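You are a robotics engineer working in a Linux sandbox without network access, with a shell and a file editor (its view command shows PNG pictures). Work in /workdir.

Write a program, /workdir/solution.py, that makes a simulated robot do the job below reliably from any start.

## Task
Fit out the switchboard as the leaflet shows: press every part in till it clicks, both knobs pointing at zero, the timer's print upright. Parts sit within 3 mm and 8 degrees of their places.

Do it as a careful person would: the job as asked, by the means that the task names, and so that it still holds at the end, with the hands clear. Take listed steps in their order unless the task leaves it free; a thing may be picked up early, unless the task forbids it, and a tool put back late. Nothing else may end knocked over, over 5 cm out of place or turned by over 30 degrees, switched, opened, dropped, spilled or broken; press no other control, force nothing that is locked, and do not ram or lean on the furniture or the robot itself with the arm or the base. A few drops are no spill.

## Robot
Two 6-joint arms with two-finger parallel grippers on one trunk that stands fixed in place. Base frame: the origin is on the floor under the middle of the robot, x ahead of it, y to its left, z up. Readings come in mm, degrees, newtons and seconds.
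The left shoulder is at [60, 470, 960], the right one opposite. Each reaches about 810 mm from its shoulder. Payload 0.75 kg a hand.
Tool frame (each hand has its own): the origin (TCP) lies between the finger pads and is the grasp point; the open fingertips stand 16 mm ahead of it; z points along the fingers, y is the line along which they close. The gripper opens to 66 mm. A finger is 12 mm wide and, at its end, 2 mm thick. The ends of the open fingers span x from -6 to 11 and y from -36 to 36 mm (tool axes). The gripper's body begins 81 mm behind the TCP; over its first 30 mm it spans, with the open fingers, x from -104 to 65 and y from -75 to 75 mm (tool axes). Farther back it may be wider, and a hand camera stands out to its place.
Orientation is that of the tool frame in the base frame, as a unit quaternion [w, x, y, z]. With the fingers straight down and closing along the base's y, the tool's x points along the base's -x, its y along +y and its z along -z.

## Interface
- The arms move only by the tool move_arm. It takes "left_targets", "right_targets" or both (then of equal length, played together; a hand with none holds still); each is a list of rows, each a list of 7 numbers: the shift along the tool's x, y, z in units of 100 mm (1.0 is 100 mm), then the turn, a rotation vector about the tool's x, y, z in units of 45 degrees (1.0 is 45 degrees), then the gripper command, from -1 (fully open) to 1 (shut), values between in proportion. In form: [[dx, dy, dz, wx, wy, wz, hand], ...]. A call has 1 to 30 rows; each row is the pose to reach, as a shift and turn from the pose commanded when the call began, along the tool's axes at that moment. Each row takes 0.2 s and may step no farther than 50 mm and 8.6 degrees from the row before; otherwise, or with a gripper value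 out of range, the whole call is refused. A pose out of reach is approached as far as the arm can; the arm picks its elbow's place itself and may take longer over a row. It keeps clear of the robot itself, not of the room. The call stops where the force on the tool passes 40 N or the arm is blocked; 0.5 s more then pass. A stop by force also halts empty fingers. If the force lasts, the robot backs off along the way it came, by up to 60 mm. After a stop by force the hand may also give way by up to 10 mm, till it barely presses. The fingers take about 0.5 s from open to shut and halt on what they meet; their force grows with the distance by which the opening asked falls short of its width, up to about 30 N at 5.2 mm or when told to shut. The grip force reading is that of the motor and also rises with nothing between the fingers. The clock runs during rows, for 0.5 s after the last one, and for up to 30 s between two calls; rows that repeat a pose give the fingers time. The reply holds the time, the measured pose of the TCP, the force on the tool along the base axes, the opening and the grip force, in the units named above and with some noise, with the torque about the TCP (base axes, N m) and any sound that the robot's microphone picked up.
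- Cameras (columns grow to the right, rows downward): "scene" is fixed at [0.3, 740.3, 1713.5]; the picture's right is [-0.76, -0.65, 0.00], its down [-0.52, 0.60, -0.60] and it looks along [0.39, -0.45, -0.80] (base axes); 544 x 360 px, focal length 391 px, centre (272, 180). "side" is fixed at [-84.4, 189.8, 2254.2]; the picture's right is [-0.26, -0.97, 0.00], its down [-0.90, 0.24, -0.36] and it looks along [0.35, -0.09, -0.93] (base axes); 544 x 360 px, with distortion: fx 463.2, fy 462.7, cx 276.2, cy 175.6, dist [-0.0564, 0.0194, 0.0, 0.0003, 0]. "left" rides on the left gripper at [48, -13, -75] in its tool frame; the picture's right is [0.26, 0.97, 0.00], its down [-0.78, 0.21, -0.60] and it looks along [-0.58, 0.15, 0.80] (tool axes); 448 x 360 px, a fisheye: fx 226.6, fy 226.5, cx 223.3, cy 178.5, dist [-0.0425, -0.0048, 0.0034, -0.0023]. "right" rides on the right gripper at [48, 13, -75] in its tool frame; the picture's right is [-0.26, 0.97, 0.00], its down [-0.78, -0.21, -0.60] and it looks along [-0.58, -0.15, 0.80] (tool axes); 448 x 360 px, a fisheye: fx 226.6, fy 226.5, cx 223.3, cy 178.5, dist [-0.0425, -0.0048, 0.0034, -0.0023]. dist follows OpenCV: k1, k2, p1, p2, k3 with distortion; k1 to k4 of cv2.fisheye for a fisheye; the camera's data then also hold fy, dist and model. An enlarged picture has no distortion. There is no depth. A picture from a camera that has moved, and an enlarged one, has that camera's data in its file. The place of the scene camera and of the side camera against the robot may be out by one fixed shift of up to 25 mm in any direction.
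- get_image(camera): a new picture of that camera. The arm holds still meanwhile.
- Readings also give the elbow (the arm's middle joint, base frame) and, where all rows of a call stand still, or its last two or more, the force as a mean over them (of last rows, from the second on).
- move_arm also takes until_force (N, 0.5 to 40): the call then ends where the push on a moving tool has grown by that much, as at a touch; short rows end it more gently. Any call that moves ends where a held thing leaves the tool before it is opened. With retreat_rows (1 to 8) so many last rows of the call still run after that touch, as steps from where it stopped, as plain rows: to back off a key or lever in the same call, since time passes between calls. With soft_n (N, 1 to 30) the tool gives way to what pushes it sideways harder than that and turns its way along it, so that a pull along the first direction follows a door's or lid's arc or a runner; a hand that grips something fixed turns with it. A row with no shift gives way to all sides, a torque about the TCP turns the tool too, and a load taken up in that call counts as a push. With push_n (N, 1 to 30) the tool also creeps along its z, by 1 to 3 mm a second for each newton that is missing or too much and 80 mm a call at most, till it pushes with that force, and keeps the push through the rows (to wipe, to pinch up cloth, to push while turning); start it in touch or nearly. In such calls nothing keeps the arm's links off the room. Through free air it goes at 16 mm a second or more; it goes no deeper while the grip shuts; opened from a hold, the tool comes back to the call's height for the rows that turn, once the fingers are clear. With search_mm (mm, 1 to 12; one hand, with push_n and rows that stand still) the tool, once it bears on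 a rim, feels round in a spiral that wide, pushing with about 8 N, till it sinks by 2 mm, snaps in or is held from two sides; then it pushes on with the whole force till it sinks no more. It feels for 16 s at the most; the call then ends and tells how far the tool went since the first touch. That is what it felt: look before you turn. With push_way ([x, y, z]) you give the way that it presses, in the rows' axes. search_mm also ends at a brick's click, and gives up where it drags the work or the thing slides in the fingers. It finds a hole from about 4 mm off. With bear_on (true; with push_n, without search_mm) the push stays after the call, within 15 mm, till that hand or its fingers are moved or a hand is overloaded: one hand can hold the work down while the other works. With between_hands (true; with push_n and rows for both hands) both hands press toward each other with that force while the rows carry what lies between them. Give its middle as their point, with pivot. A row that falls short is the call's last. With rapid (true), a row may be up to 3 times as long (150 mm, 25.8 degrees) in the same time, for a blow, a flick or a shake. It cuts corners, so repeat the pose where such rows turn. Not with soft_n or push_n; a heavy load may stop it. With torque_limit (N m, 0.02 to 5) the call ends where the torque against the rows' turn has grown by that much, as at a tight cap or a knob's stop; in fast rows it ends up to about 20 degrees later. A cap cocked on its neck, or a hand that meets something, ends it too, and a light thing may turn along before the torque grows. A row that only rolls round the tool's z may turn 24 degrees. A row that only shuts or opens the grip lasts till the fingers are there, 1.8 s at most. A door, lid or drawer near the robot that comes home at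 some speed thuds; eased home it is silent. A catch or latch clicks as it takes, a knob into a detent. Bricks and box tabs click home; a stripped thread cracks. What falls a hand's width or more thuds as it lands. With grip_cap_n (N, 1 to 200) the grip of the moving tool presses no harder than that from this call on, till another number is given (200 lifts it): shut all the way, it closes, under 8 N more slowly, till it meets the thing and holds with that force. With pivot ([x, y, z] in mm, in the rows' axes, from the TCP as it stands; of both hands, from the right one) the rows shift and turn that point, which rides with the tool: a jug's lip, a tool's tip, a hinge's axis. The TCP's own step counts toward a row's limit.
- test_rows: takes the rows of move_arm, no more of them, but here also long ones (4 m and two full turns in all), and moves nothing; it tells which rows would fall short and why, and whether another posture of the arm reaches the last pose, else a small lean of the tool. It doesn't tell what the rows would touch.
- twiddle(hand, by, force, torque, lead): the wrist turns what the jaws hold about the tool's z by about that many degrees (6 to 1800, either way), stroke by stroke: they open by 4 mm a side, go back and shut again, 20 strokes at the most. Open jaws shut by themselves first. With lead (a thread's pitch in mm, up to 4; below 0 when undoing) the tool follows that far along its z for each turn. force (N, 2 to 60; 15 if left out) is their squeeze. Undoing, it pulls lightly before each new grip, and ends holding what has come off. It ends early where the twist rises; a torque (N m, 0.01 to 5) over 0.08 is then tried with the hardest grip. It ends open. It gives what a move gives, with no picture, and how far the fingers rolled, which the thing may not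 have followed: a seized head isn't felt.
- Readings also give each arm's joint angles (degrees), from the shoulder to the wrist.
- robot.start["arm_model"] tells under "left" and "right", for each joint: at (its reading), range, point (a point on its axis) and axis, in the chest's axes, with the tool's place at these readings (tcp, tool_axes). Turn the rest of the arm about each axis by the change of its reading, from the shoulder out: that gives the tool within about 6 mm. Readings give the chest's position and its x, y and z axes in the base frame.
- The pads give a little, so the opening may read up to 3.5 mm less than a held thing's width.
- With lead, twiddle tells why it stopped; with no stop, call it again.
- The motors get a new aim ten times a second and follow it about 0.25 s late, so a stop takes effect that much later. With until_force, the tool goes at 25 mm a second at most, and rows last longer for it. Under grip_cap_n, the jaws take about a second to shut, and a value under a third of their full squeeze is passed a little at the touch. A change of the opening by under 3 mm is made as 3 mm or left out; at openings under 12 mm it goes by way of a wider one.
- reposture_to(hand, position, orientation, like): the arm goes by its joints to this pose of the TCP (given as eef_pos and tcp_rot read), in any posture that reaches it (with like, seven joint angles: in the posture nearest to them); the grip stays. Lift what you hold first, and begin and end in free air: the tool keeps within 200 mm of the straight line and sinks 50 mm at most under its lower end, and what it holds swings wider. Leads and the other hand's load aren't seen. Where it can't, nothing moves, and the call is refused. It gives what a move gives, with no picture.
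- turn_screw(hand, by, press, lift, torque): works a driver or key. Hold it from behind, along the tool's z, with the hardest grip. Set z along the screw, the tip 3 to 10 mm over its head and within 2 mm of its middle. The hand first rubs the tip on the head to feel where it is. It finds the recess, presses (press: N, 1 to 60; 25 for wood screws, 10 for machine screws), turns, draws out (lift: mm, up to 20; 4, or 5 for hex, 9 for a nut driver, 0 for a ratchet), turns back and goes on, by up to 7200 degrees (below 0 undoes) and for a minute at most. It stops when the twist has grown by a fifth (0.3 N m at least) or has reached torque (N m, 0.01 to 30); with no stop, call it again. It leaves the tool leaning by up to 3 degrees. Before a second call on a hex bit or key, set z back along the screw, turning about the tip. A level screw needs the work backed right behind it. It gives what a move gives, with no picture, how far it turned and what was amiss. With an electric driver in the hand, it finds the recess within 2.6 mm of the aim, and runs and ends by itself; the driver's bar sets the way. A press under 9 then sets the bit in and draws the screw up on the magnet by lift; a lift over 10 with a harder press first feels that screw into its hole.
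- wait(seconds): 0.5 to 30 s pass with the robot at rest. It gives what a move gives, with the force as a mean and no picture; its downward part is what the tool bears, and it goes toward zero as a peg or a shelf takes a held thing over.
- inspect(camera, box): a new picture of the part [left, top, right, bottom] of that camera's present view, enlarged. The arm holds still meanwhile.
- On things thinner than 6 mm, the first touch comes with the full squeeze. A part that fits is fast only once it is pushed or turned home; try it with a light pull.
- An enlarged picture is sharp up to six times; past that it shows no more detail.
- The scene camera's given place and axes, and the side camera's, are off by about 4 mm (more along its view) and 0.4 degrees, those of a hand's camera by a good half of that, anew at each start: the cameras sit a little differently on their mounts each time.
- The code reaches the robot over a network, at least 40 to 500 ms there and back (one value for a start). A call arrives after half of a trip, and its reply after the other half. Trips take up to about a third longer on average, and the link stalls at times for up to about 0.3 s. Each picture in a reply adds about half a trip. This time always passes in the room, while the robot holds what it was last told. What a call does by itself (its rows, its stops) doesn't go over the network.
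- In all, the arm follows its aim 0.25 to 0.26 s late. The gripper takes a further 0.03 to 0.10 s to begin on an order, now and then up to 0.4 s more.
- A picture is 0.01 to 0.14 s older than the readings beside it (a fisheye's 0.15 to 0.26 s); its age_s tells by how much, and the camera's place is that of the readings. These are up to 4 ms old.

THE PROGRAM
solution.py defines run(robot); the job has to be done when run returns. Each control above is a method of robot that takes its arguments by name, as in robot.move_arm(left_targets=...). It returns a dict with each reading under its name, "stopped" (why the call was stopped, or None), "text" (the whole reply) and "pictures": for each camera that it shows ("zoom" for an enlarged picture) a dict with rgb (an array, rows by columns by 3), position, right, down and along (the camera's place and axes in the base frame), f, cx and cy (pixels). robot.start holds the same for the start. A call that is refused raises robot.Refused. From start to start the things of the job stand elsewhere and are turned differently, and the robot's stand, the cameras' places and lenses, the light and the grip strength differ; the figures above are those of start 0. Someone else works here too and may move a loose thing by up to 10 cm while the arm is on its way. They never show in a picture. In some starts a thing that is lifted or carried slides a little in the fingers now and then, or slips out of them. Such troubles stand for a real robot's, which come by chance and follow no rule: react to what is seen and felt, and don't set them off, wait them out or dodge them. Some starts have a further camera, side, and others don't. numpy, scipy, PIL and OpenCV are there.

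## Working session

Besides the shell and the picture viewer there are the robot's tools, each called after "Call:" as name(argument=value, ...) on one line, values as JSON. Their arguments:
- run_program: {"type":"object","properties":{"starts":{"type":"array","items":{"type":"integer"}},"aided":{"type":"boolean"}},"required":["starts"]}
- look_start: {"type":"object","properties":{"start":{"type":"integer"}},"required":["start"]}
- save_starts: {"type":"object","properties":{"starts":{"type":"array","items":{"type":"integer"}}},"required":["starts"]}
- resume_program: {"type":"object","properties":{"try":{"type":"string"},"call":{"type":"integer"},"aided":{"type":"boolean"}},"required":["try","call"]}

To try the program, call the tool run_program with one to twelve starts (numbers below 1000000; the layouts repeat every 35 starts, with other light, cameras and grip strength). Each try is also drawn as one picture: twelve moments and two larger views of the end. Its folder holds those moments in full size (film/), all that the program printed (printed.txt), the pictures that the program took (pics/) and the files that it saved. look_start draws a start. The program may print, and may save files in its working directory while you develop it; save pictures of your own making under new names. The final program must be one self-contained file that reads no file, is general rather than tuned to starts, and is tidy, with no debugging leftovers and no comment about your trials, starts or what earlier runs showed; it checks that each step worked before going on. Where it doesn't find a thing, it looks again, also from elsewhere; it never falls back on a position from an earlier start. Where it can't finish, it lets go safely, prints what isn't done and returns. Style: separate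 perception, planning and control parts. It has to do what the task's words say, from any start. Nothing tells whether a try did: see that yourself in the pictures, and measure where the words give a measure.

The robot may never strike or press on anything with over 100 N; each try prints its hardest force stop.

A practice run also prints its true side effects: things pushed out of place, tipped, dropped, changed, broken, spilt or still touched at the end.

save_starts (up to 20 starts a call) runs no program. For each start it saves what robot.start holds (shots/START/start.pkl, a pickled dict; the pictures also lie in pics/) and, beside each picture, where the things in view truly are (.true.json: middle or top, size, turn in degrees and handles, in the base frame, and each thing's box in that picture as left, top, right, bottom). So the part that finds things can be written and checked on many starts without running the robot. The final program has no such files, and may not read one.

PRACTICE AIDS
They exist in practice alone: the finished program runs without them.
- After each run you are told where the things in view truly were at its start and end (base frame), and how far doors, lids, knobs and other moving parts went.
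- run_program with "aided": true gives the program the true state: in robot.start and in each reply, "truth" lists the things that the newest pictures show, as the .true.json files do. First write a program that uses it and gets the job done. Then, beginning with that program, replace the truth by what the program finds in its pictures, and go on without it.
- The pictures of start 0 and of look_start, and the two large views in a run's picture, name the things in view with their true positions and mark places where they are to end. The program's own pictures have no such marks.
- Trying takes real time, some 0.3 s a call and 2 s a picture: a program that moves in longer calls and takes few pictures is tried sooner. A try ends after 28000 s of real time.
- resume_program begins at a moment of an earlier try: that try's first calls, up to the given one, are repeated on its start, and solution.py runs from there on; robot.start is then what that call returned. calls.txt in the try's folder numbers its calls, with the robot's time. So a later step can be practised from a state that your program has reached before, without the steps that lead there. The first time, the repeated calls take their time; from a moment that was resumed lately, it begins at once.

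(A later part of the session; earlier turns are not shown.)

```bash
cd /workdir && cat src/c_view.py src/d_models.py
```

```text
class View:
    """One picture with its lens and its camera's pose."""

    def __init__(self, picture):
        self.rgb = np.asarray(picture["rgb"])
        self.model, self.dist = picture.get("model"), picture.get("dist")
        self.focal = np.array([picture["f"], picture.get("fy", picture["f"])], float)
        self.centre = np.array([picture["cx"], picture["cy"]], float) - 0.5
        axes = np.array([picture["right"], picture["down"], picture["along"]], float).T
        self.pose = pose(picture["position"], Rotation.from_matrix(axes).as_matrix())
        self.tone = cv2.GaussianBlur(self.rgb.astype(np.float32) / 255, (0, 0), 0.7)

    def pixels(self, points):
        """Pixels of points that are given in the camera's axes."""
        if self.model == "fisheye":
            r = np.maximum(np.hypot(points[:, 0], points[:, 1]), 1e-9)
            angle = np.minimum(np.arctan2(r, points[:, 2]), 1.4)
            bent = angle * (1 + sum(k * angle ** (2 * i + 2) for i, k in enumerate(self.dist)))
            flat = points[:, :2] * (bent / r)[:, None]
        else:
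            flat = points[:, :2] / np.maximum(points[:, 2:], 1e-3)
            if self.dist is not None:
                k1, k2, p1, p2, k3 = self.dist
                x, y = flat.T
                r2 = np.minimum(x * x + y * y, 2.0)
                flat = flat * (1 + r2 * (k1 + r2 * (k2 + r2 * k3)))[:, None] + np.c_[
                    2 * p1 * x * y + p2 * (r2 + 2 * x * x), p1 * (r2 + 2 * y * y) + 2 * p2 * x * y]
        return flat * self.focal + self.centre

    def shows(self, points, border=3):
        """Which points (camera's axes) fall inside the picture."""
        uv = self.pixels(points)
        size = np.array(self.rgb.shape[1::-1])
        inside = ((uv > border) & (uv < size - 1 - border)).all(1) & (points[:, 2] > 10)
        if self.model == "fisheye":
            inside &= np.linalg.norm(uv - self.centre, axis=1) < 0.495 * size[0] - border
        return inside

    def sample(self, image, uv):
        uv = uv.astype(np.float32)
        return cv2.remap(image, uv[..., 0], uv[..., 1], cv2.INTER_LINEAR, borderMode=cv2.BORDER_REPLICATE)


class EdgeMatch:
    """The edges of a picture that lie near a shape's outline, for one guess of its pose."""

    def __init__(self, view, shape, seen_at, reach, covered=None):
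        eye = inverse(seen_at)[:3, 3]
        points, tangents, outward, kind, seen = shape.outline(eye)
        self.index = np.flatnonzero(seen & view.shows(apply(seen_at, points)))
        self.index = self.index[~shape.hides(eye, points[self.index], grow=-0.15)]
        if covered is not None and len(self.index):
            self.index = self.index[~covered(apply(seen_at, points[self.index]))]
        points, tangents, outward, kind = (a[self.index] for a in (points, tangents, outward, kind))
        self.points, self.kind, self.view, self.seen_at = points, kind, view, seen_at
        self.count = len(points)
        if not self.count:
            return
        self.uv = self._pixels(points)
        along = unit(self._pixels(points + 0.1 * tangents) - self.uv)
        self.normal = along[:, ::-1] * [1, -1]
        outward = self._pixels(points + 0.1 * outward) - self.uv
        self.normal *= np.where((outward * self.normal).sum(1) < 0, -1, 1)[:, None]
        self._find_edges(along, int(np.ceil(reach)) + 1)
        self.slope = np.stack([((self._pixels(apply(step_pose(0.01 * e), points)) - self.uv)
                                * self.normal).sum(1) / 0.01 for e in np.eye(6)], 1)

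    def _pixels(self, points):
        return self.view.pixels(apply(self.seen_at, points))

    def _find_edges(self, along, reach):
        steps = np.arange(-reach - 0.5, reach + 1)
        line = self.uv[:, None] + steps[None, :, None] * self.normal[:, None]
        profile = sum(self.view.sample(self.view.tone, line + s * along[:, None]) for s in (-1.5, 0, 1.5)) / 3
        change = np.diff(profile, axis=1) / np.sqrt(4 * profile.mean((1, 2), keepdims=True) + 0.1)
        grey = change.mean(2)
        hue = np.linalg.norm(change - grey[..., None], axis=2)
        response = np.where(self.kind[:, None] == 2, np.maximum(grey, 0), np.hypot(grey, 1.5 * hue))
        before, middle, after = response[:, :-2], response[:, 1:-1], response[:, 2:]
        peak = (middle > before) & (middle >= after)
        strength = np.where(peak, middle ** 2 / (middle ** 2 + 0.015 ** 2), 0)
        offset = np.arange(1 - reach, reach) + np.clip(
            0.5 * (before - after) / np.minimum(before - 2 * middle + after, -1e-9), -0.5, 0.5)
        best = np.argsort(-np.where(peak, middle, 0), axis=1)[:, :4]
        self.offset = np.take_along_axis(offset, best, 1)
        self.strength = np.take_along_axis(strength, best, 1)

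    def pull(self, step, sigma):
        """Each point's offset to its edge and its weight, once the shape has moved by step."""
        miss = self.offset - (self.slope @ step)[:, None]
        weight = self.strength * np.exp(-0.5 * (miss / sigma) ** 2)
        total = weight.sum(1)
        offset = (weight * self.offset).sum(1) / np.maximum(total, 1e-12)
        return offset, total / (total + 0.15) * np.where(self.kind == 1, 0.4, 1.0)

    def support(self, sigma=1.0):
        """The share of the outline that lies on an edge."""
        if not self.count:
            return 0.0
        near = (self.strength * np.exp(-0.5 * (self.offset / sigma) ** 2)).max(1)
        return np.average(near, weights=np.where(self.kind == 1, 0.3, 1.0))


def fit_shape(sights, shape, guess, slack, reaches=(10, 5, 3, 2)):
    """Lay a shape's outline on the edges in some pictures.

    sights: (view, camera's pose, covered) each; slack: how far the guess may be off, along and about
    the shape's own axes.  Gives the pose, the share of outline found and the pose's spread.
    """
    T, prior = guess, np.diag(1 / np.asarray(slack, float) ** 2)
    normal = prior
    for reach in reaches:
        matches = [EdgeMatch(view, shape, inverse(camera) @ T, reach, covered)
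                   for view, camera, covered in sights]
        matches = [m for m in matches if m.count]
        moved, step = pose_step(inverse(guess) @ T), np.zeros(6)
        for sigma in np.geomspace(reach / 2, max(reach / 5, 0.7), 6):
            normal, rhs = prior.copy(), -prior @ moved
            for m in matches:
                offset, weight = m.pull(step, sigma)
                weighted = m.slope.T * weight / (2 * sigma) ** 2
                normal += weighted @ m.slope
                rhs += weighted @ offset
            step = np.linalg.solve(normal, rhs)
        T = T @ step_pose(step)
    matches = [EdgeMatch(view, shape, inverse(camera) @ T, 3, covered) for view, camera, covered in sights]
    count = sum(m.count for m in matches)
    support = sum(m.support() * m.count for m in matches) / count if count > 12 else 0.0
    return T, support, np.linalg.inv(normal)


# ======================================================================================
# The things of the job.  The board's frame lies in the middle of its face, x away from
# the robot.  A part's frame lies where it bears on its seat, with the board's axes.
# ======================================================================================

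TABLE_HEIGHT = 740.0
TABLE = ((-195, 430), (-455, 455))      # the table top round the board, which is bolted to it
BOARD_SIZE = (220, 340, 40)
SOCKET_HEIGHT = 13.7
# y, length, width, distance of the slots from the middle, slot's size
SOCKETS = ((135, 66, 30, 18, (3.9, 17.2)), (75, 66, 30, 18, (3.9, 17.2)), (15, 52, 26, 13, (3.9, 13.2)),
           (-40, 38, 28, 9, (3.5, 18)), (-90, 38, 28, 9, (3.5, 18)))
SOCKET_ROW, POST_ROW = 55, -50
LAMPS, SHAFTS, RING = (135, 87, 39), (-12, -68), (-45, -125)


def board_shape():
    length, width, height = BOARD_SIZE
    boxes = [((0, 0, -height / 2 - 0.3), (length, width, height), 3)]
    patches = [((0, 0, 0), (length - 12, width - 12), -1)]
    cylinders, dots = [(*RING, 20.9, 0, SOCKET_HEIGHT, 0.5)], []
    for y, length, width, apart, slot in SOCKETS:
        boxes.append(((SOCKET_ROW, y, SOCKET_HEIGHT / 2), (length, width, SOCKET_HEIGHT), 0.3))
        patches += [((SOCKET_ROW + side * apart, y, SOCKET_HEIGHT), slot, 1) for side in (-1, 1)]
    for y in LAMPS:
        cylinders += [(POST_ROW, y, 13, 0, 2.8, 1.2), (POST_ROW, y, 8, 2.8, 14, 3)]
    for y in SHAFTS:
        cylinders += [(POST_ROW, y, 6.9, 0, 2.7, 1.2), (POST_ROW, y, 2.9, 2.7, 14, 1.5)]
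        dots += [((POST_ROW + 19.05 * np.cos(a), y + 19.05 * np.sin(a), 0), 1.0, 1)
                 for a in np.radians(np.arange(45, 360, 45))]
    return Shape(boxes, cylinders, patches, dots, spacing=2.5)


BOARD = board_shape()
BOARD_BLOCK = Shape([((0, 0, -BOARD_SIZE[2] / 2), BOARD_SIZE, 0.1)])


LEAFLET_SIZE, LEAFLET_LEAN = (420, 297), 27.0
# The leaflet's frame lies in the middle of its bottom edge, z up its face
LEAFLET = Shape([((0, 0, LEAFLET_SIZE[1] / 2), (2, *LEAFLET_SIZE), 0.1)])


def leaflet_solids(leaflet, wider=0.0):
    """The leaflet and the prop behind it, in strips."""
    width, height = LEAFLET_SIZE
    top = apply(leaflet, [0, 0, height])
    strips = [apply(leaflet, [(0, side * (width / 2 + wider), z) for side in (-1, 1) for z in (low, low + 11)])
              for low in range(0, height, 11)]
    return strips + [np.r_[strips[-1], strips[-1] + 2 * (top - leaflet[:3, 3]) * [1, 1, 0]]]


UPRIGHT, UPSIDE_DOWN = np.eye(4), turn("x", 180)
ON_FLANK = [turn("x", -90), turn("x", 90)]
ON_END = [turn("z", 90) @ turn("y", 90), turn("z", 90) @ turn("y", -90)]


class Kind:
    """A sort of part.

    tint: its colour against the table's (see Tints); body: which of its solids have that colour;
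    plug: how far it travels from the mouth of its seat till it is home; period: the turn about its
    axis after which it looks the same, 0 for any; holds: where the fingers may take it, each as a
    pose with y along their closing, and the width there; stances: how it may be put down.
    """

    def __init__(self, name, shape, tint, body, plug, period, holds, stances, mark=None):
        self.name, self.shape, self.tint, self.body = name, shape, tint, body
        self.plug, self.period = plug, period
        self.holds, self.stances, self.mark = holds, stances, mark
        self.round = not shape.boxes
        self.bottom, self.top = shape.corners[:, 2].min(), shape.corners[:, 2].max()
        self.middle = np.array([0, 0, (self.bottom + self.top) / 2])
        self.radius = np.linalg.norm(shape.corners - self.middle, axis=1).max()
        self.girth = np.median(np.ptp(np.concatenate([shape.solids[i] for i in body]), axis=0))


def across(height, direction, width):
    return shift(0, 0, height) @ turn("z", direction - 90), width


def endwise(x, bottom, top):
    return shift(x, 0, (bottom + top) / 2) @ turn("x", 90), top - bottom


def all_round(height, width, top):
    return [across(height, direction, width) for direction in range(0, 180, 15)] + [endwise(0, 0, top)]


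def bladed(name, tint, coloured, base, body, blade, apart, holds, stances):
    """A part with a base, a body on it and two blades under it; base and body end in their rounding."""
    boxes = [((0, 0, base[2] / 2), base[:3], base[3]), ((0, 0, base[2] + body[2] / 2), body[:3], body[3])]
    boxes += [((side * apart, 0, -blade[2] / 2), blade, 0.1) for side in (-1, 1)]
    top = base[2] + body[2]
    holds = holds + [endwise(0, 0, top)] + [endwise(side * apart, -blade[2], top) for side in (-1, 1)]
    return Kind(name, Shape(boxes, spacing=1.5), tint, coloured, blade[2], 180, holds, stances)


def lens(colour, tint):
    shape = Shape(cylinders=[(0, 0, 11.5, 0, 19.2, 6.6)], spacing=1.5)
    return Kind(colour + " lens", shape, tint, (0,), 12, 0, all_round(10.5, 23, 19.2), [UPRIGHT])


PORCELAIN_FUSE = bladed("porcelain fuse", (0.21, 0.1, 0.72), (0, 1), (58, 24, 12, 3), (46, 18, 16, 3), (2.5, 16, 12), 18,
                        [across(9.5, 0, 58), across(10, 90, 24), across(22, 90, 18)], [UPRIGHT] + ON_FLANK)
SMALL_FUSE = bladed("small fuse", (0.63, -0.11, -0.5), (0, 1), (44, 20, 12, 3), (32, 14, 16, 3), (2.5, 12, 12), 13,
                    [across(9.5, 0, 44), across(10, 90, 20), across(22, 90, 14)], [UPRIGHT] + ON_FLANK)
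RELAY = bladed("relay", (0.66, -0.69, 0.08), (1,), (30, 23, 4.3, 0.6), (29, 22, 31.7, 2), (2, 17, 8), 9,
               [across(height, *way) for height in (15, 25) for way in ((0, 29), (90, 22))],
               [UPRIGHT] + ON_FLANK + ON_END)
TIMER = Kind("timer", Shape([((0, 0, 22.5), (45, 44.5, 45), 2.7)], [(0, 0, 11.6, -10.5, 0, 0.1)], spacing=1.5),
             (0.15, 0.15, 0.35), (0,), 10.5, 360, [across(22, 0, 45), across(22, 90, 45), endwise(0, -10.5, 45)], [UPRIGHT] + ON_FLANK + ON_END,
             (range(0, 360, 90), [(x, y, 45) for x in (-5, -3) for y in (-14, 14)],
              [(x, y, 45) for x in (12, 14) for y in (-4.5, 4.5)]))
RED_LENS = lens("red", (1.3, -0.06, -0.3))
YELLOW_LENS = lens("yellow", (0.4, -1.3, 0.05))
GREEN_LENS = lens("green", (-0.73, -0.54, -0.3))
POINTER = [((6.05, 0, 19.9), (10, 2.4), -1)]
POINTER_SHAPE = Shape(patches=POINTER, spacing=0.7)
KNOB = Kind("knob", Shape(cylinders=[(0, 0, 13.4, 0, 12, 1.2), (0, 0, 12.55, 1, 19.5, 0.2)],
                          patches=POINTER, spacing=1.5), (0.17, 0.11, -0.75), (0, 1), 11, 360,
            all_round(11, 27.5, 19.5), [UPRIGHT],
            (range(0, 360, 3), [(x, 0, 19.9) for x in range(3, 11)], [(-x, 0, 19.9) for x in range(3, 11)]))

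# What the leaflet asks for, in its order: each seat's kind of part and its pose on the board
SEATS = [(kind, shift(SOCKET_ROW, socket[0], SOCKET_HEIGHT))
         for kind, socket in zip((PORCELAIN_FUSE, PORCELAIN_FUSE, SMALL_FUSE, RELAY, RELAY), SOCKETS)]
SEATS += [(TIMER, shift(*RING, SOCKET_HEIGHT))]
SEATS += [(kind, shift(POST_ROW, y, 3)) for kind, y in zip((RED_LENS, YELLOW_LENS, GREEN_LENS), LAMPS)]
SEATS += [(KNOB, shift(POST_ROW, y, 3)) for y in SHAFTS]
KINDS = list(dict.fromkeys(kind for kind, _ in SEATS))


def resting(kind, x, y, attitude):
    """The pose of a part that rests in some attitude with its middle over (x, y)."""
    return grounded(kind, shift(x, y, 0) @ attitude @ pose(-kind.middle))


def grounded(kind, T):
    """A part's pose, raised or lowered till the part rests on the table."""
    return shift(0, 0, TABLE_HEIGHT - apply(T, kind.shape.corners)[:, 2].min()) @ T


class Part:
    def __init__(self, kind, at):
        self.kind, self.at = kind, at
        self.seat = None

    @property
    def middle(self):
        return apply(self.at, self.kind.middle)

    def solids(self):
        return [apply(self.at, solid) for solid in self.kind.shape.solids]


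class Bench:
    """What is known of the things on the table."""

    def __init__(self, calibration):
        self.calibration, self.leaflet, self.parts = calibration, None, []

    @property
    def board(self):
        return self.calibration.board()

    def fixtures(self):
        """The board, the wall behind the table, and the leaflet or all the room that it might take."""
        board = self.board
        wall = list(itertools.product((TABLE[0][1] - 10, 900), (-900, 900), (0, 900)))
        if self.leaflet is None:
            leaflet = leaflet_solids(board @ shift(130, 0, -BOARD_SIZE[2]) @ turn("y", LEAFLET_LEAN), 140)
        else:
            leaflet = leaflet_solids(self.leaflet)
        return [apply(board, solid) for solid in BOARD.solids + [wall]] + leaflet

    def hides(self, eye, points, grow=0.0):
        """Which of the points lie behind the board or the leaflet, seen from eye."""
        screens = [(BOARD_BLOCK, self.board)] + [(LEAFLET, self.leaflet)] * (self.leaflet is not None)
        return np.any([shape.hides(apply(inverse(T), eye), apply(inverse(T), points), grow) for shape, T in screens], 0)

    def solids(self, without=None):
        return self.fixtures() + [solid for part in self.parts if part is not without for solid in part.solids()]
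```

```bash
cd /workdir && cat src/e_find.py src/f_kin.py
```

```text
def plan_view(view, camera, frame, half, scale, covered=None):
    """The picture laid on the xy plane of a frame (rows along x, columns along y), and where it is valid."""
    x, y = np.meshgrid(*(np.arange(-h, h + 1e-6, scale) for h in half), indexing="ij")
    points = apply(inverse(camera) @ frame, np.c_[x.ravel(), y.ravel(), 0 * x.ravel()])
    valid = view.shows(points)
    if covered is not None:
        valid[valid] = ~covered(points[valid])
    return view.sample(view.tone, view.pixels(points).reshape(*x.shape, 2)), valid.reshape(x.shape)


def board_pattern(scale):
    """How light the board and the table round it look from above."""
    x, y = np.meshgrid(*(np.arange(-h, h + 1e-6, scale) for h in (130, 190)), indexing="ij")
    pattern = np.full(x.shape, 0.4, np.float32)
    pattern[(abs(x) < BOARD_SIZE[0] / 2 + 3) & (abs(y) < BOARD_SIZE[1] / 2 + 3)] = 0.2
    pattern[(abs(x) < BOARD_SIZE[0] / 2 - 6) & (abs(y) < BOARD_SIZE[1] / 2 - 6)] = 0.8
    for middle, length, width, _, _ in SOCKETS[3:]:
        pattern[(abs(x - SOCKET_ROW) < length / 2) & (abs(y - middle) < width / 2)] = -0.4
    pattern[np.hypot(x - RING[0], y - RING[1]) < 21] = -0.4
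    return cv2.GaussianBlur(pattern, (0, 0), 1.0)


def search_board(view, camera, covered, lean):
    """The board's pose, with no guess of it; the camera may lean by some degrees more than it is said to."""
    scale, half = 5.0, (350, 450)
    pattern, found = board_pattern(scale), []
    leans = (-lean, 0, lean) if lean else (0,)
    for about_x, about_y, yaw in itertools.product(leans, leans, range(-30, 31, 6)):
        eye = pose(camera[:3, 3])
        frame = (eye @ turn("x", about_x) @ turn("y", about_y) @ inverse(eye)
                 @ shift(480, 0, TABLE_HEIGHT + BOARD_SIZE[2]) @ turn("z", yaw))
        colour, valid = plan_view(view, camera, frame, half, scale, covered)
        valid = valid.astype(np.float32)
        light = colour.mean(2) * valid

        def total(image, weight):
            return cv2.matchTemplate(image, weight, cv2.TM_CCORR)

        ones = np.ones_like(pattern)
        count = np.maximum(total(valid, ones), 1)
        a, b = total(light, ones), total(valid, pattern)
        spread = (total(light ** 2, ones) - a * a / count) * (total(valid, pattern ** 2) - b * b / count)
        score = (total(light, pattern) - a * b / count) / np.sqrt(np.maximum(spread, 1.0))
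        score *= np.minimum(count / pattern.size / 0.7, 1)
        _, best, _, (column, row) = cv2.minMaxLoc(score)
        at = (np.array([row, column]) + (np.array(pattern.shape) - 1) / 2) * scale - half
        found.append((best, frame @ shift(*at, 0)))
    found.sort(key=lambda f: -f[0])
    slack = (20, 20, 20, lean + 0.5, lean + 0.5, 6)
    fits = [fit_shape([(view, camera, covered)], BOARD, guess, slack, (10, 7, 5, 3, 2)) for _, guess in found[:5]]
    return max(fits, key=lambda fit: fit[1])




class Tints:
    """A picture laid on a plane, in colours that are relative to the bare table's.

    tint has three channels, all logarithms: red over green, blue over green, and lightness.
    valid marks the points that have nothing but the table, or what lies on it, behind them.
    """

    def __init__(self, sight, bench, frame, half, scale):
        view, camera, covered = sight
        self.frame, self.half, self.scale, self.eye = frame, np.array(half), scale, camera[:3, 3]
        colour, self.valid = plan_view(view, camera, frame, half, scale, covered)
        ground = self.behind(np.argwhere(self.valid), TABLE_HEIGHT + 8)
        x, y, _ = apply(inverse(bench.board), ground).T
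        on_table = (x > TABLE[0][0] - 8) & (x < TABLE[0][1]) & (y > TABLE[1][0] - 8) & (y < TABLE[1][1] + 8)
        self.valid[self.valid] = on_table & ~bench.hides(self.eye, ground, grow=5)
        log = np.log(colour + 0.12 * colour.mean(2, keepdims=True) + 0.01)
        tint = np.dstack([log[..., 0] - log[..., 1], log[..., 2] - log[..., 1], log.mean(2)])
        greenish = self.valid & (tint[..., 0] + tint[..., 1] < -0.28)
        bare = np.median(tint[greenish], axis=0) if greenish.any() else np.zeros(3)
        weight = (greenish & (np.linalg.norm((tint - bare)[..., :2], axis=2) < 0.12)).astype(np.float32)

        def spread(image):
            return cv2.blur(cv2.blur(image, (int(70 / scale),) * 2), (int(70 / scale),) * 2)

        self.tint = tint - (spread(tint * weight[..., None]) + 0.01 * bare) / (spread(weight)[..., None] + 0.01)

    def behind(self, cells, height):
        """The points at some height that show in these cells (row, column)."""
        ray = apply(self.frame, np.c_[cells * self.scale - self.half, np.zeros(len(cells))]) - self.eye
        return self.eye + ray * ((height - self.eye[2]) / np.minimum(ray[:, 2:], -1e-3))

    def cells(self, points):
        eye, points = apply(inverse(self.frame), self.eye), apply(inverse(self.frame), points)
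        return ((eye + (points - eye) * eye[2] / (eye[2] - points[:, 2:]))[:, :2] + self.half) / self.scale

    def unlike(self, tint):
        """How far each point is from a colour, in light or in shade."""
        hue, strength = np.array(tint[:2]), np.linalg.norm(tint[:2])
        fade = np.clip(self.tint[..., :2] @ hue / max(strength ** 2, 1e-6), 0.75, 1.25)
        off = np.linalg.norm(self.tint[..., :2] - fade[..., None] * hue, axis=2) / (0.055 + 0.1 * strength)
        darker = tint[2] - self.tint[..., 2]
        return np.hypot(off, np.maximum(darker / 0.4, -darker / 0.2))

    def shows(self, kind):
        """From 0 to 1: whether each point has the colour of that kind of part and not the table's."""
        own = self.unlike(kind.tint)
        return np.clip(3.5 - own, 0, 1) * np.clip(0.5 + self.unlike((0, 0, 0)) - own, 0, 1) * self.valid


def whole_table(sight, bench):
    return Tints(sight, bench, bench.board @ shift(110, 0, 10 - BOARD_SIZE[2]), (320, 470), 2.5)


def find_leaflet(sights, bench):
    """The leaflet's pose and the share of its outline that is seen."""
    frame, half = bench.board @ shift(200, 0, -BOARD_SIZE[2]), (130, 450)
    pictures = [Tints(sight, bench, frame, half, 2.5) for sight in sights]
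    white = sum(np.clip(p.tint[..., 2] - 0.3, -0.3, 0.3) * p.valid for p in pictures).astype(np.float32)
    x, y = np.meshgrid(np.arange(-50, 51, 2.5), np.arange(-250, 251, 2.5), indexing="ij")
    guesses = []
    for yaw in range(-9, 10, 3):
        behind = x + y * np.tan(np.radians(yaw))
        pattern = np.where((behind > 0) & (abs(y) < LEAFLET_SIZE[0] / 2), 1, -1) * (abs(behind) < 25)
        _, score, _, (column, row) = cv2.minMaxLoc(cv2.matchTemplate(white, pattern.astype(np.float32), cv2.TM_CCORR))
        foot = np.array([row, column]) * 2.5 + (50, 250) - half
        guesses.append((score, frame @ shift(*foot, 0) @ turn("z", yaw) @ turn("y", LEAFLET_LEAN)))
    fits = [fit_shape(sights, LEAFLET, guess, (6, 15, 3, 0.7, 0.5, 2), (10, 7, 4, 3))
            for _, guess in sorted(guesses, key=lambda guess: -guess[0])[:3]]
    return max(fits, key=lambda fit: fit[1])[:2]


def spot_parts(tints, kinds):
    """(strength, kind, point) for each blot of a kind's colour and about its size, the best first."""
    spots = []
    for kind in kinds:
        size = int(round(kind.girth / tints.scale))
        shows = tints.shows(kind).astype(np.float32)
        wide = (3 * size,) * 2
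        around = cv2.blur(shows, wide) / (cv2.blur(tints.valid.astype(np.float32), wide) + 0.01)
        strength = cv2.GaussianBlur(shows, (0, 0), size / 4) - 1.5 * around
        peaks = (strength > 0.25) & (strength == cv2.dilate(strength, np.ones((size + 1, size + 1))))
        spots += [(value, kind, point) for value, point
                  in zip(strength[peaks], tints.behind(np.argwhere(peaks), TABLE_HEIGHT + kind.girth / 2))]
    return sorted(spots, key=lambda spot: -spot[0])


class Closeup:
    """The evidence for one kind of part in a picture, round a point."""

    def __init__(self, sight, bench, kind, point):
        self.sight, self.kind, self.point = sight, kind, point
        toward = unit(sight[1][:3, 3] - point)
        right = unit(np.cross(sight[1][:3, 1], toward))
        frame = pose(point, np.array([right, np.cross(toward, right), toward]).T)
        self.reach = int(kind.radius * 1.25) + 2
        self.tints = tints = Tints(sight, bench, frame, (self.reach + 25,) * 2, 1.0)
        self.own = tints.shows(kind)
        self.bare = np.clip(3 - tints.unlike((0, 0, -0.1)), 0, 1) * tints.valid * (1 - self.own)
        self.other = tints.valid - self.own - self.bare
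        self.for_body = (self.own - self.bare - 0.3 * self.other).astype(np.float32)
        self.for_trim = (self.other - 0.5 * self.bare - 0.5 * self.own).astype(np.float32)

    def silhouette(self, T, size, corner=0):
        """Masks of the part's coloured body and of its other pieces."""
        image = np.zeros((size, size), np.uint8)
        solids = [(i, apply(T, solid)) for i, solid in enumerate(self.kind.shape.solids)]
        for i, solid in sorted(solids, key=lambda s: -np.linalg.norm(s[1].mean(0) - self.tints.eye)):
            cells = np.round((self.tints.cells(solid) - corner) * 16).astype(np.int32)
            cv2.fillConvexPoly(image, cv2.convexHull(cells[:, ::-1].copy()), 1 if i in self.kind.body else 2, shift=4)
        return (image == 1).astype(np.float32), (image == 2).astype(np.float32)

    def guesses(self, attitudes):
        """Resting poses in these attitudes, each slid to where its silhouette fits best, the best first."""
        found = []
        for attitude in attitudes:
            T = resting(self.kind, 0, 0, attitude)
            height = apply(T, self.kind.middle)[2]
            start = self.tints.behind(self.tints.half[None], height)[0]
            body, trim = self.silhouette(shift(*start[:2], 0) @ T, 2 * self.reach + 1, 25)
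            score = (cv2.matchTemplate(self.for_body, body, cv2.TM_CCORR)
                     + cv2.matchTemplate(self.for_trim, trim, cv2.TM_CCORR))
            _, best, _, (column, row) = cv2.minMaxLoc(score)
            middle = self.tints.behind(np.array([[row, column]]) + self.reach, height)[0]
            found.append((best, shift(*middle[:2], 0) @ T))
        return [T for _, T in sorted(found, key=lambda f: -f[0])]

    def overlap(self, T):
        """How well the silhouette and the colours in the picture agree, from 0 to 1."""
        body, trim = self.silhouette(T, len(self.own))
        inside = body + trim
        agreed = (body * (self.own + 0.6 * self.other) + trim * (self.other + 0.3 * (self.bare + self.own))).sum()
        spilt = ((cv2.dilate(inside, np.ones((21, 21))) - inside) * (self.own + self.other)).sum()
        return agreed / (max((inside * self.tints.valid).sum(), 0.6 * inside.sum()) + spilt)

    def fit(self, guess):
        """The part's pose near a guess, and how well it fits, from 0 to 1."""
        level, pixel = abs(guess[2, :3]), self.sight[0].focal[0] / np.linalg.norm(self.point - self.tints.eye)
        slack = np.r_[4 - 2 * level, 0.7 + 6 * level]
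        T = fit_shape([self.sight], self.kind.shape, guess, slack, (3 * pixel, 1.5 * pixel, 4))[0]
        T, support = fit_marked(self.sight, self.kind, T, slack)
        return T, np.sqrt(support * self.overlap(T))

    def locate(self):
        """The same with no guess: the part may rest in any way."""
        fits = [(T, quality * likely) for attitudes, likely in attitudes_of(self.kind)
                for T, quality in map(self.fit, self.guesses(attitudes)[:1 + len(attitudes) // 10])]
        return max(fits, key=lambda fit: fit[1])


@functools.lru_cache(None)
def attitudes_of(kind):
    """The ways in which a part of that kind can rest, by stance, each with a weight for how likely it is."""
    period = 10 if kind.round else 90 if kind is TIMER else 180
    stances = [(UPRIGHT, period, 1.0 if kind.round else 0.95), (UPSIDE_DOWN, period, 0.9),
               (ON_FLANK[0], 360, 0.9 if kind.round else 1.0)] + [(ON_END[0], 360, 0.95)] * (kind is RELAY)
    return [([turn("z", yaw) @ stance for yaw in range(0, span, 10)], likely) for stance, span, likely in stances]


def read_mark(sight, kind, T):
    """The turn about its axis that brings a part's pose in line with the mark on its top; None if that isn't seen."""
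    view, camera, covered = sight
    if kind.mark is None or unit(apply(inverse(T), camera[:3, 3]) - (0, 0, kind.top))[2] < 0.2:
        return None
    turns, light, dark = kind.mark
    contrasts = []
    for angle in turns:
        points = [apply(inverse(camera) @ T @ turn("z", angle), spots) for spots in (light, dark)]
        tones = [view.sample(view.tone, view.pixels(p)[None]).mean() for p in points]
        seen = all((view.shows(p) & ~covered(p)).mean() > 0.7 for p in points)
        contrasts.append(seen * np.log((tones[0] + 0.01) / (tones[1] + 0.01)))
    return turns[np.argmax(contrasts)] if max(contrasts) > 0.6 else None


def fit_marked(sight, kind, T, slack):
    """The last step in fitting a part, which heeds its mark: the pose, and the share of outline found."""
    angle = read_mark(sight, kind, T)
    if angle is not None:
        T = T @ turn("z", angle)
        slack = np.r_[abs(turn("z", angle)[:3, :3].T) @ slack[:3], abs(turn("z", angle)[:3, :3].T) @ slack[3:]]
    if angle is not None and kind is KNOB:
        pointer = fit_shape([sight], POINTER_SHAPE, T, (1.5, 1.5, 0.1, 0.1, 0.1, 12), (8, 5, 3, 3))[0]
        T, slack = T @ turn("z", pose_step(inverse(T) @ pointer)[5]), np.r_[slack[:5], 0.05]
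    return fit_shape([sight], kind.shape, T, slack, (4, 3))[:2]


def fit_held(sight, kind, guess, closing):
    """The pose of a part in the fingers, which close along that axis of the part, and its share of outline found."""
    slack = np.r_[3 - 1.5 * abs(closing), 1.2 + 4 * abs(closing)]
    starts = [pose(kind.middle) @ step_pose(np.r_[0, 0, 0, angle * closing]) @ pose(-kind.middle) for angle in (0, -8, 8)]
    starts += [shift(0, 0, z) for z in (-3, 3)]
    fits = [fit_shape([sight], kind.shape, guess @ start, slack, (20, 12, 8, 5, 3)) for start in starts]
    return fit_marked(sight, kind, max(fits, key=lambda fit: fit[1] - 0.004 * sum(gap(fit[0], guess)))[0], slack)


def covered_by(sight, shape, T):
    """The sight, less what a shape in that pose hides."""
    view, camera, covered = sight
    into = inverse(T) @ camera
    return view, camera, lambda points: covered(points) | shape.hides(into[:3, 3], apply(into, points), 2)
# ======================================================================================
# The arms: kinematics, the gripper's shape and the calibration against the board.
# ======================================================================================

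SIDES = ("left", "right")
UPPER_ARM, FOREARM, HAND_LENGTH = (59.55, 300.0), 300.0, 199.7
FULL_OPENING = 66.0
DOWN = turn("y", 180)
# The +y finger of a shut gripper in slices: z, x from, x to, y from, y to
FINGER = ((16, -2.5, 7.5, 0, 1.5), (-39, -17.5, 22.5, 3, 25), (-56, -24, 33, 4, 27), (-85, -24, 33, 4, 27))
# Rail, wrist, camera housing and hand camera: x, y and z ranges
GRIPPER_BODY = (((-30, 25), (-76, 76), (-115, -81)), ((-38, 38), (-35, 35), (-230, -115)),
                ((-113, -56), (-26, 26), (-148, -98)), ((40, 66), (-26, 26), (-90, -66)))


class Linkage:
    """Kinematics of one arm."""

    def __init__(self, model, chest):
        turning = [i for i, axis in enumerate(model["axis"]) if np.linalg.norm(axis) > 0.5]
        self.turning = turning
        self.limits = np.array(model["range"])[turning]
        self.shoulder = np.array(model["point"][1]) + chest
        self.sense = np.sign(model["axis"][0][2])

    def frames(self, q):
        """The pose of each joint (its axis: z, y, y, z, y, z) and at last that of the tool."""
        s, q = self.sense, np.asarray(q).T
        links = (pose(self.shoulder) @ turn("z", s * q[0]), turn("y", q[1]),
                 shift(UPPER_ARM[0], 0, UPPER_ARM[1]) @ turn("y", q[2]),
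                 shift(0, 0, FOREARM) @ turn("z", s * q[3]), turn("y", q[4]), turn("z", s * q[5]),
                 shift(0, 0, HAND_LENGTH))
        return list(itertools.accumulate(links, np.matmul))

    def forward(self, q):
        return self.frames(q)[-1]

    def jacobian(self, q, point=None):
        """Shift (mm) and turn (degrees) of a point that rides on the tool, per degree of each joint."""
        *joints, tool = self.frames(q)
        axes = np.array([T[:3, 1] if i in (1, 2, 4) else self.sense * T[:3, 2] for i, T in enumerate(joints)])
        levers = (tool[:3, 3] if point is None else point) - np.array([T[:3, 3] for T in joints])
        return np.r_[np.radians(np.cross(axes, levers)).T, axes.T]

    def solve(self, tool):
        """The joint angles for one pose or many, elbow up and wrist bent forward; NaN where it is too far."""
        wrist = tool[..., :3, 3] - HAND_LENGTH * tool[..., :3, 2] - self.shoulder
        upper, crank = np.hypot(*UPPER_ARM), np.arctan2(*UPPER_ARM)
        cos = ((wrist ** 2).sum(-1) - upper ** 2 - FOREARM ** 2) / (2 * upper * FOREARM)
        bend = np.arccos(np.where(abs(cos) < 1, cos, np.nan))
        waist = np.arctan2(wrist[..., 1], wrist[..., 0])
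        shoulder = (np.arctan2(np.hypot(wrist[..., 0], wrist[..., 1]), wrist[..., 2]) - crank
                    - np.arctan2(FOREARM * np.sin(bend), upper + FOREARM * cos))
        pitch = shoulder + bend + crank
        along = np.stack([np.cos(waist) * np.sin(pitch), np.sin(waist) * np.sin(pitch), np.cos(pitch)], -1)
        across = np.stack([-np.sin(waist), np.cos(waist), 0 * waist], -1)
        M = np.stack([np.cross(across, along), across, along], -2) @ tool[..., :3, :3]
        return np.degrees(np.stack([self.sense * waist, shoulder, bend + crank,
                                    self.sense * np.arctan2(M[..., 1, 2], M[..., 0, 2]),
                                    np.arccos(np.clip(M[..., 2, 2], -1, 1)),
                                    self.sense * np.arctan2(M[..., 2, 1], -M[..., 2, 0])], -1))

    def elbow(self, q):
        waist, shoulder = np.radians(self.sense * q[..., 0]), np.radians(q[..., 1]) + np.arctan2(*UPPER_ARM)
        return self.shoulder + np.hypot(*UPPER_ARM) * np.stack(
            [np.cos(waist) * np.sin(shoulder), np.sin(waist) * np.sin(shoulder), np.cos(shoulder)], -1)

    def sharpen(self, q, tool):
        """Coarsely read joint angles, brought in line with the finer reading of the tool's pose."""
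        for _ in range(2):
            now = self.forward(q)
            miss = np.r_[tool[:3, 3] - now[:3, 3], pose_step(tool @ inverse(now))[3:]]
            J = self.jacobian(q)
            q = q + np.linalg.solve(J.T @ J + 0.02 * np.eye(6), J.T @ miss)
        return q


def finger_corners(opening, side):
    return np.array([(x, side * (opening / 2 + y), z) for z, *span in FINGER
                     for x in span[:2] for y in span[2:]])


def finger_cover(mount, opening, grow=2.0):
    """A test for the points (camera's axes) that the gripper hides from its own camera."""
    hulls = [ConvexHull(finger_corners(opening, side)).equations for side in (-1, 1)]
    eye = mount[:3, 3]

    def covered(points):
        points = apply(mount, points)
        hidden = points[:, 2] < -70
        for planes in hulls:
            closing = (points - eye) @ planes[:, :3].T
            at = -(planes[:, :3] @ eye + planes[:, 3] - grow) / np.where(abs(closing) < 1e-9, 1e-9, closing)
            near, far = np.where(closing < 0, at, -1).max(1), np.where(closing > 0, at, 9).min(1)
            hidden |= (near < far) & (near < 1) & (far > 0)
        return hidden

    return covered


class Calibration:
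    """Joint offsets, hand-camera mounts and the board's pose, from all sightings of the board."""

    ARM_SLACK = np.array([1, 0.6, 0.6, 4, 3, 4, 2.5, 2.5, 4, 0.3, 0.3, 0.3])
    NOISE = np.diag([0.35, 0.35, 0.35, 0.13, 0.13, 0.1]) ** 2

    def __init__(self, linkages, mounts, board):
        self.linkages, self.given_mounts = linkages, mounts
        self.slack = np.r_[200, 200, 15, 30, self.ARM_SLACK, self.ARM_SLACK]
        self.prior = np.r_[board[:2, 3], TABLE_HEIGHT + BOARD_SIZE[2], heading(board[:2, 0]), np.zeros(24)]
        self.values = self.prior.copy()
        self.sightings = []

    def _arm(self, side, values=None):
        at = 4 + 12 * SIDES.index(side)
        return (self.values if values is None else values)[at:at + 12]

    def board(self, values=None):
        values = self.values if values is None else values
        return pose(values[:3]) @ turn("z", values[3])

    def offsets(self, side):
        return self._arm(side)[:6]

    def mount(self, side, values=None):
        return self.given_mounts[side] @ step_pose(self._arm(side, values)[6:])

    def camera(self, side, q, values=None):
        return self.linkages[side].forward(q + self._arm(side, values)[:6]) @ self.mount(side, values)

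    def _miss(self, values, side, q, seen_at, whiten):
        expected = inverse(self.camera(side, q, values)) @ self.board(values)
        return whiten @ pose_step(inverse(seen_at) @ expected)

    def add(self, side, q, seen_at, spread):
        """Take in the board's pose as a hand's camera saw it, with that pose's covariance."""
        eye = inverse(seen_at)[:3, 3]
        about_eye = np.eye(6)
        about_eye[:3, 3:] = np.radians(np.cross(eye, np.eye(3))).T
        whiten = np.linalg.inv(np.linalg.cholesky(spread + about_eye @ self.NOISE @ about_eye.T))
        self.sightings.append((side, q, seen_at, whiten))
        for _ in range(3):
            normal = np.diag(1 / self.slack ** 2)
            rhs = normal @ (self.prior - self.values)
            for sighting in self.sightings:
                miss = self._miss(self.values, *sighting)
                J = np.zeros((6, len(self.values)))
                first = 4 + 12 * SIDES.index(sighting[0])
                for i in (*range(4), *range(first, first + 12)):
                    J[:, i] = (self._miss(self.values + 0.01 * np.eye(28)[i], *sighting) - miss) / 0.01
                weight = 1 / (1 + miss @ miss / 30) if sighting is not self.sightings[-1] or _ else 1.0
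                normal += weight * J.T @ J
                rhs -= weight * J.T @ miss
            self.values = self.values + np.linalg.solve(normal, rhs)
```

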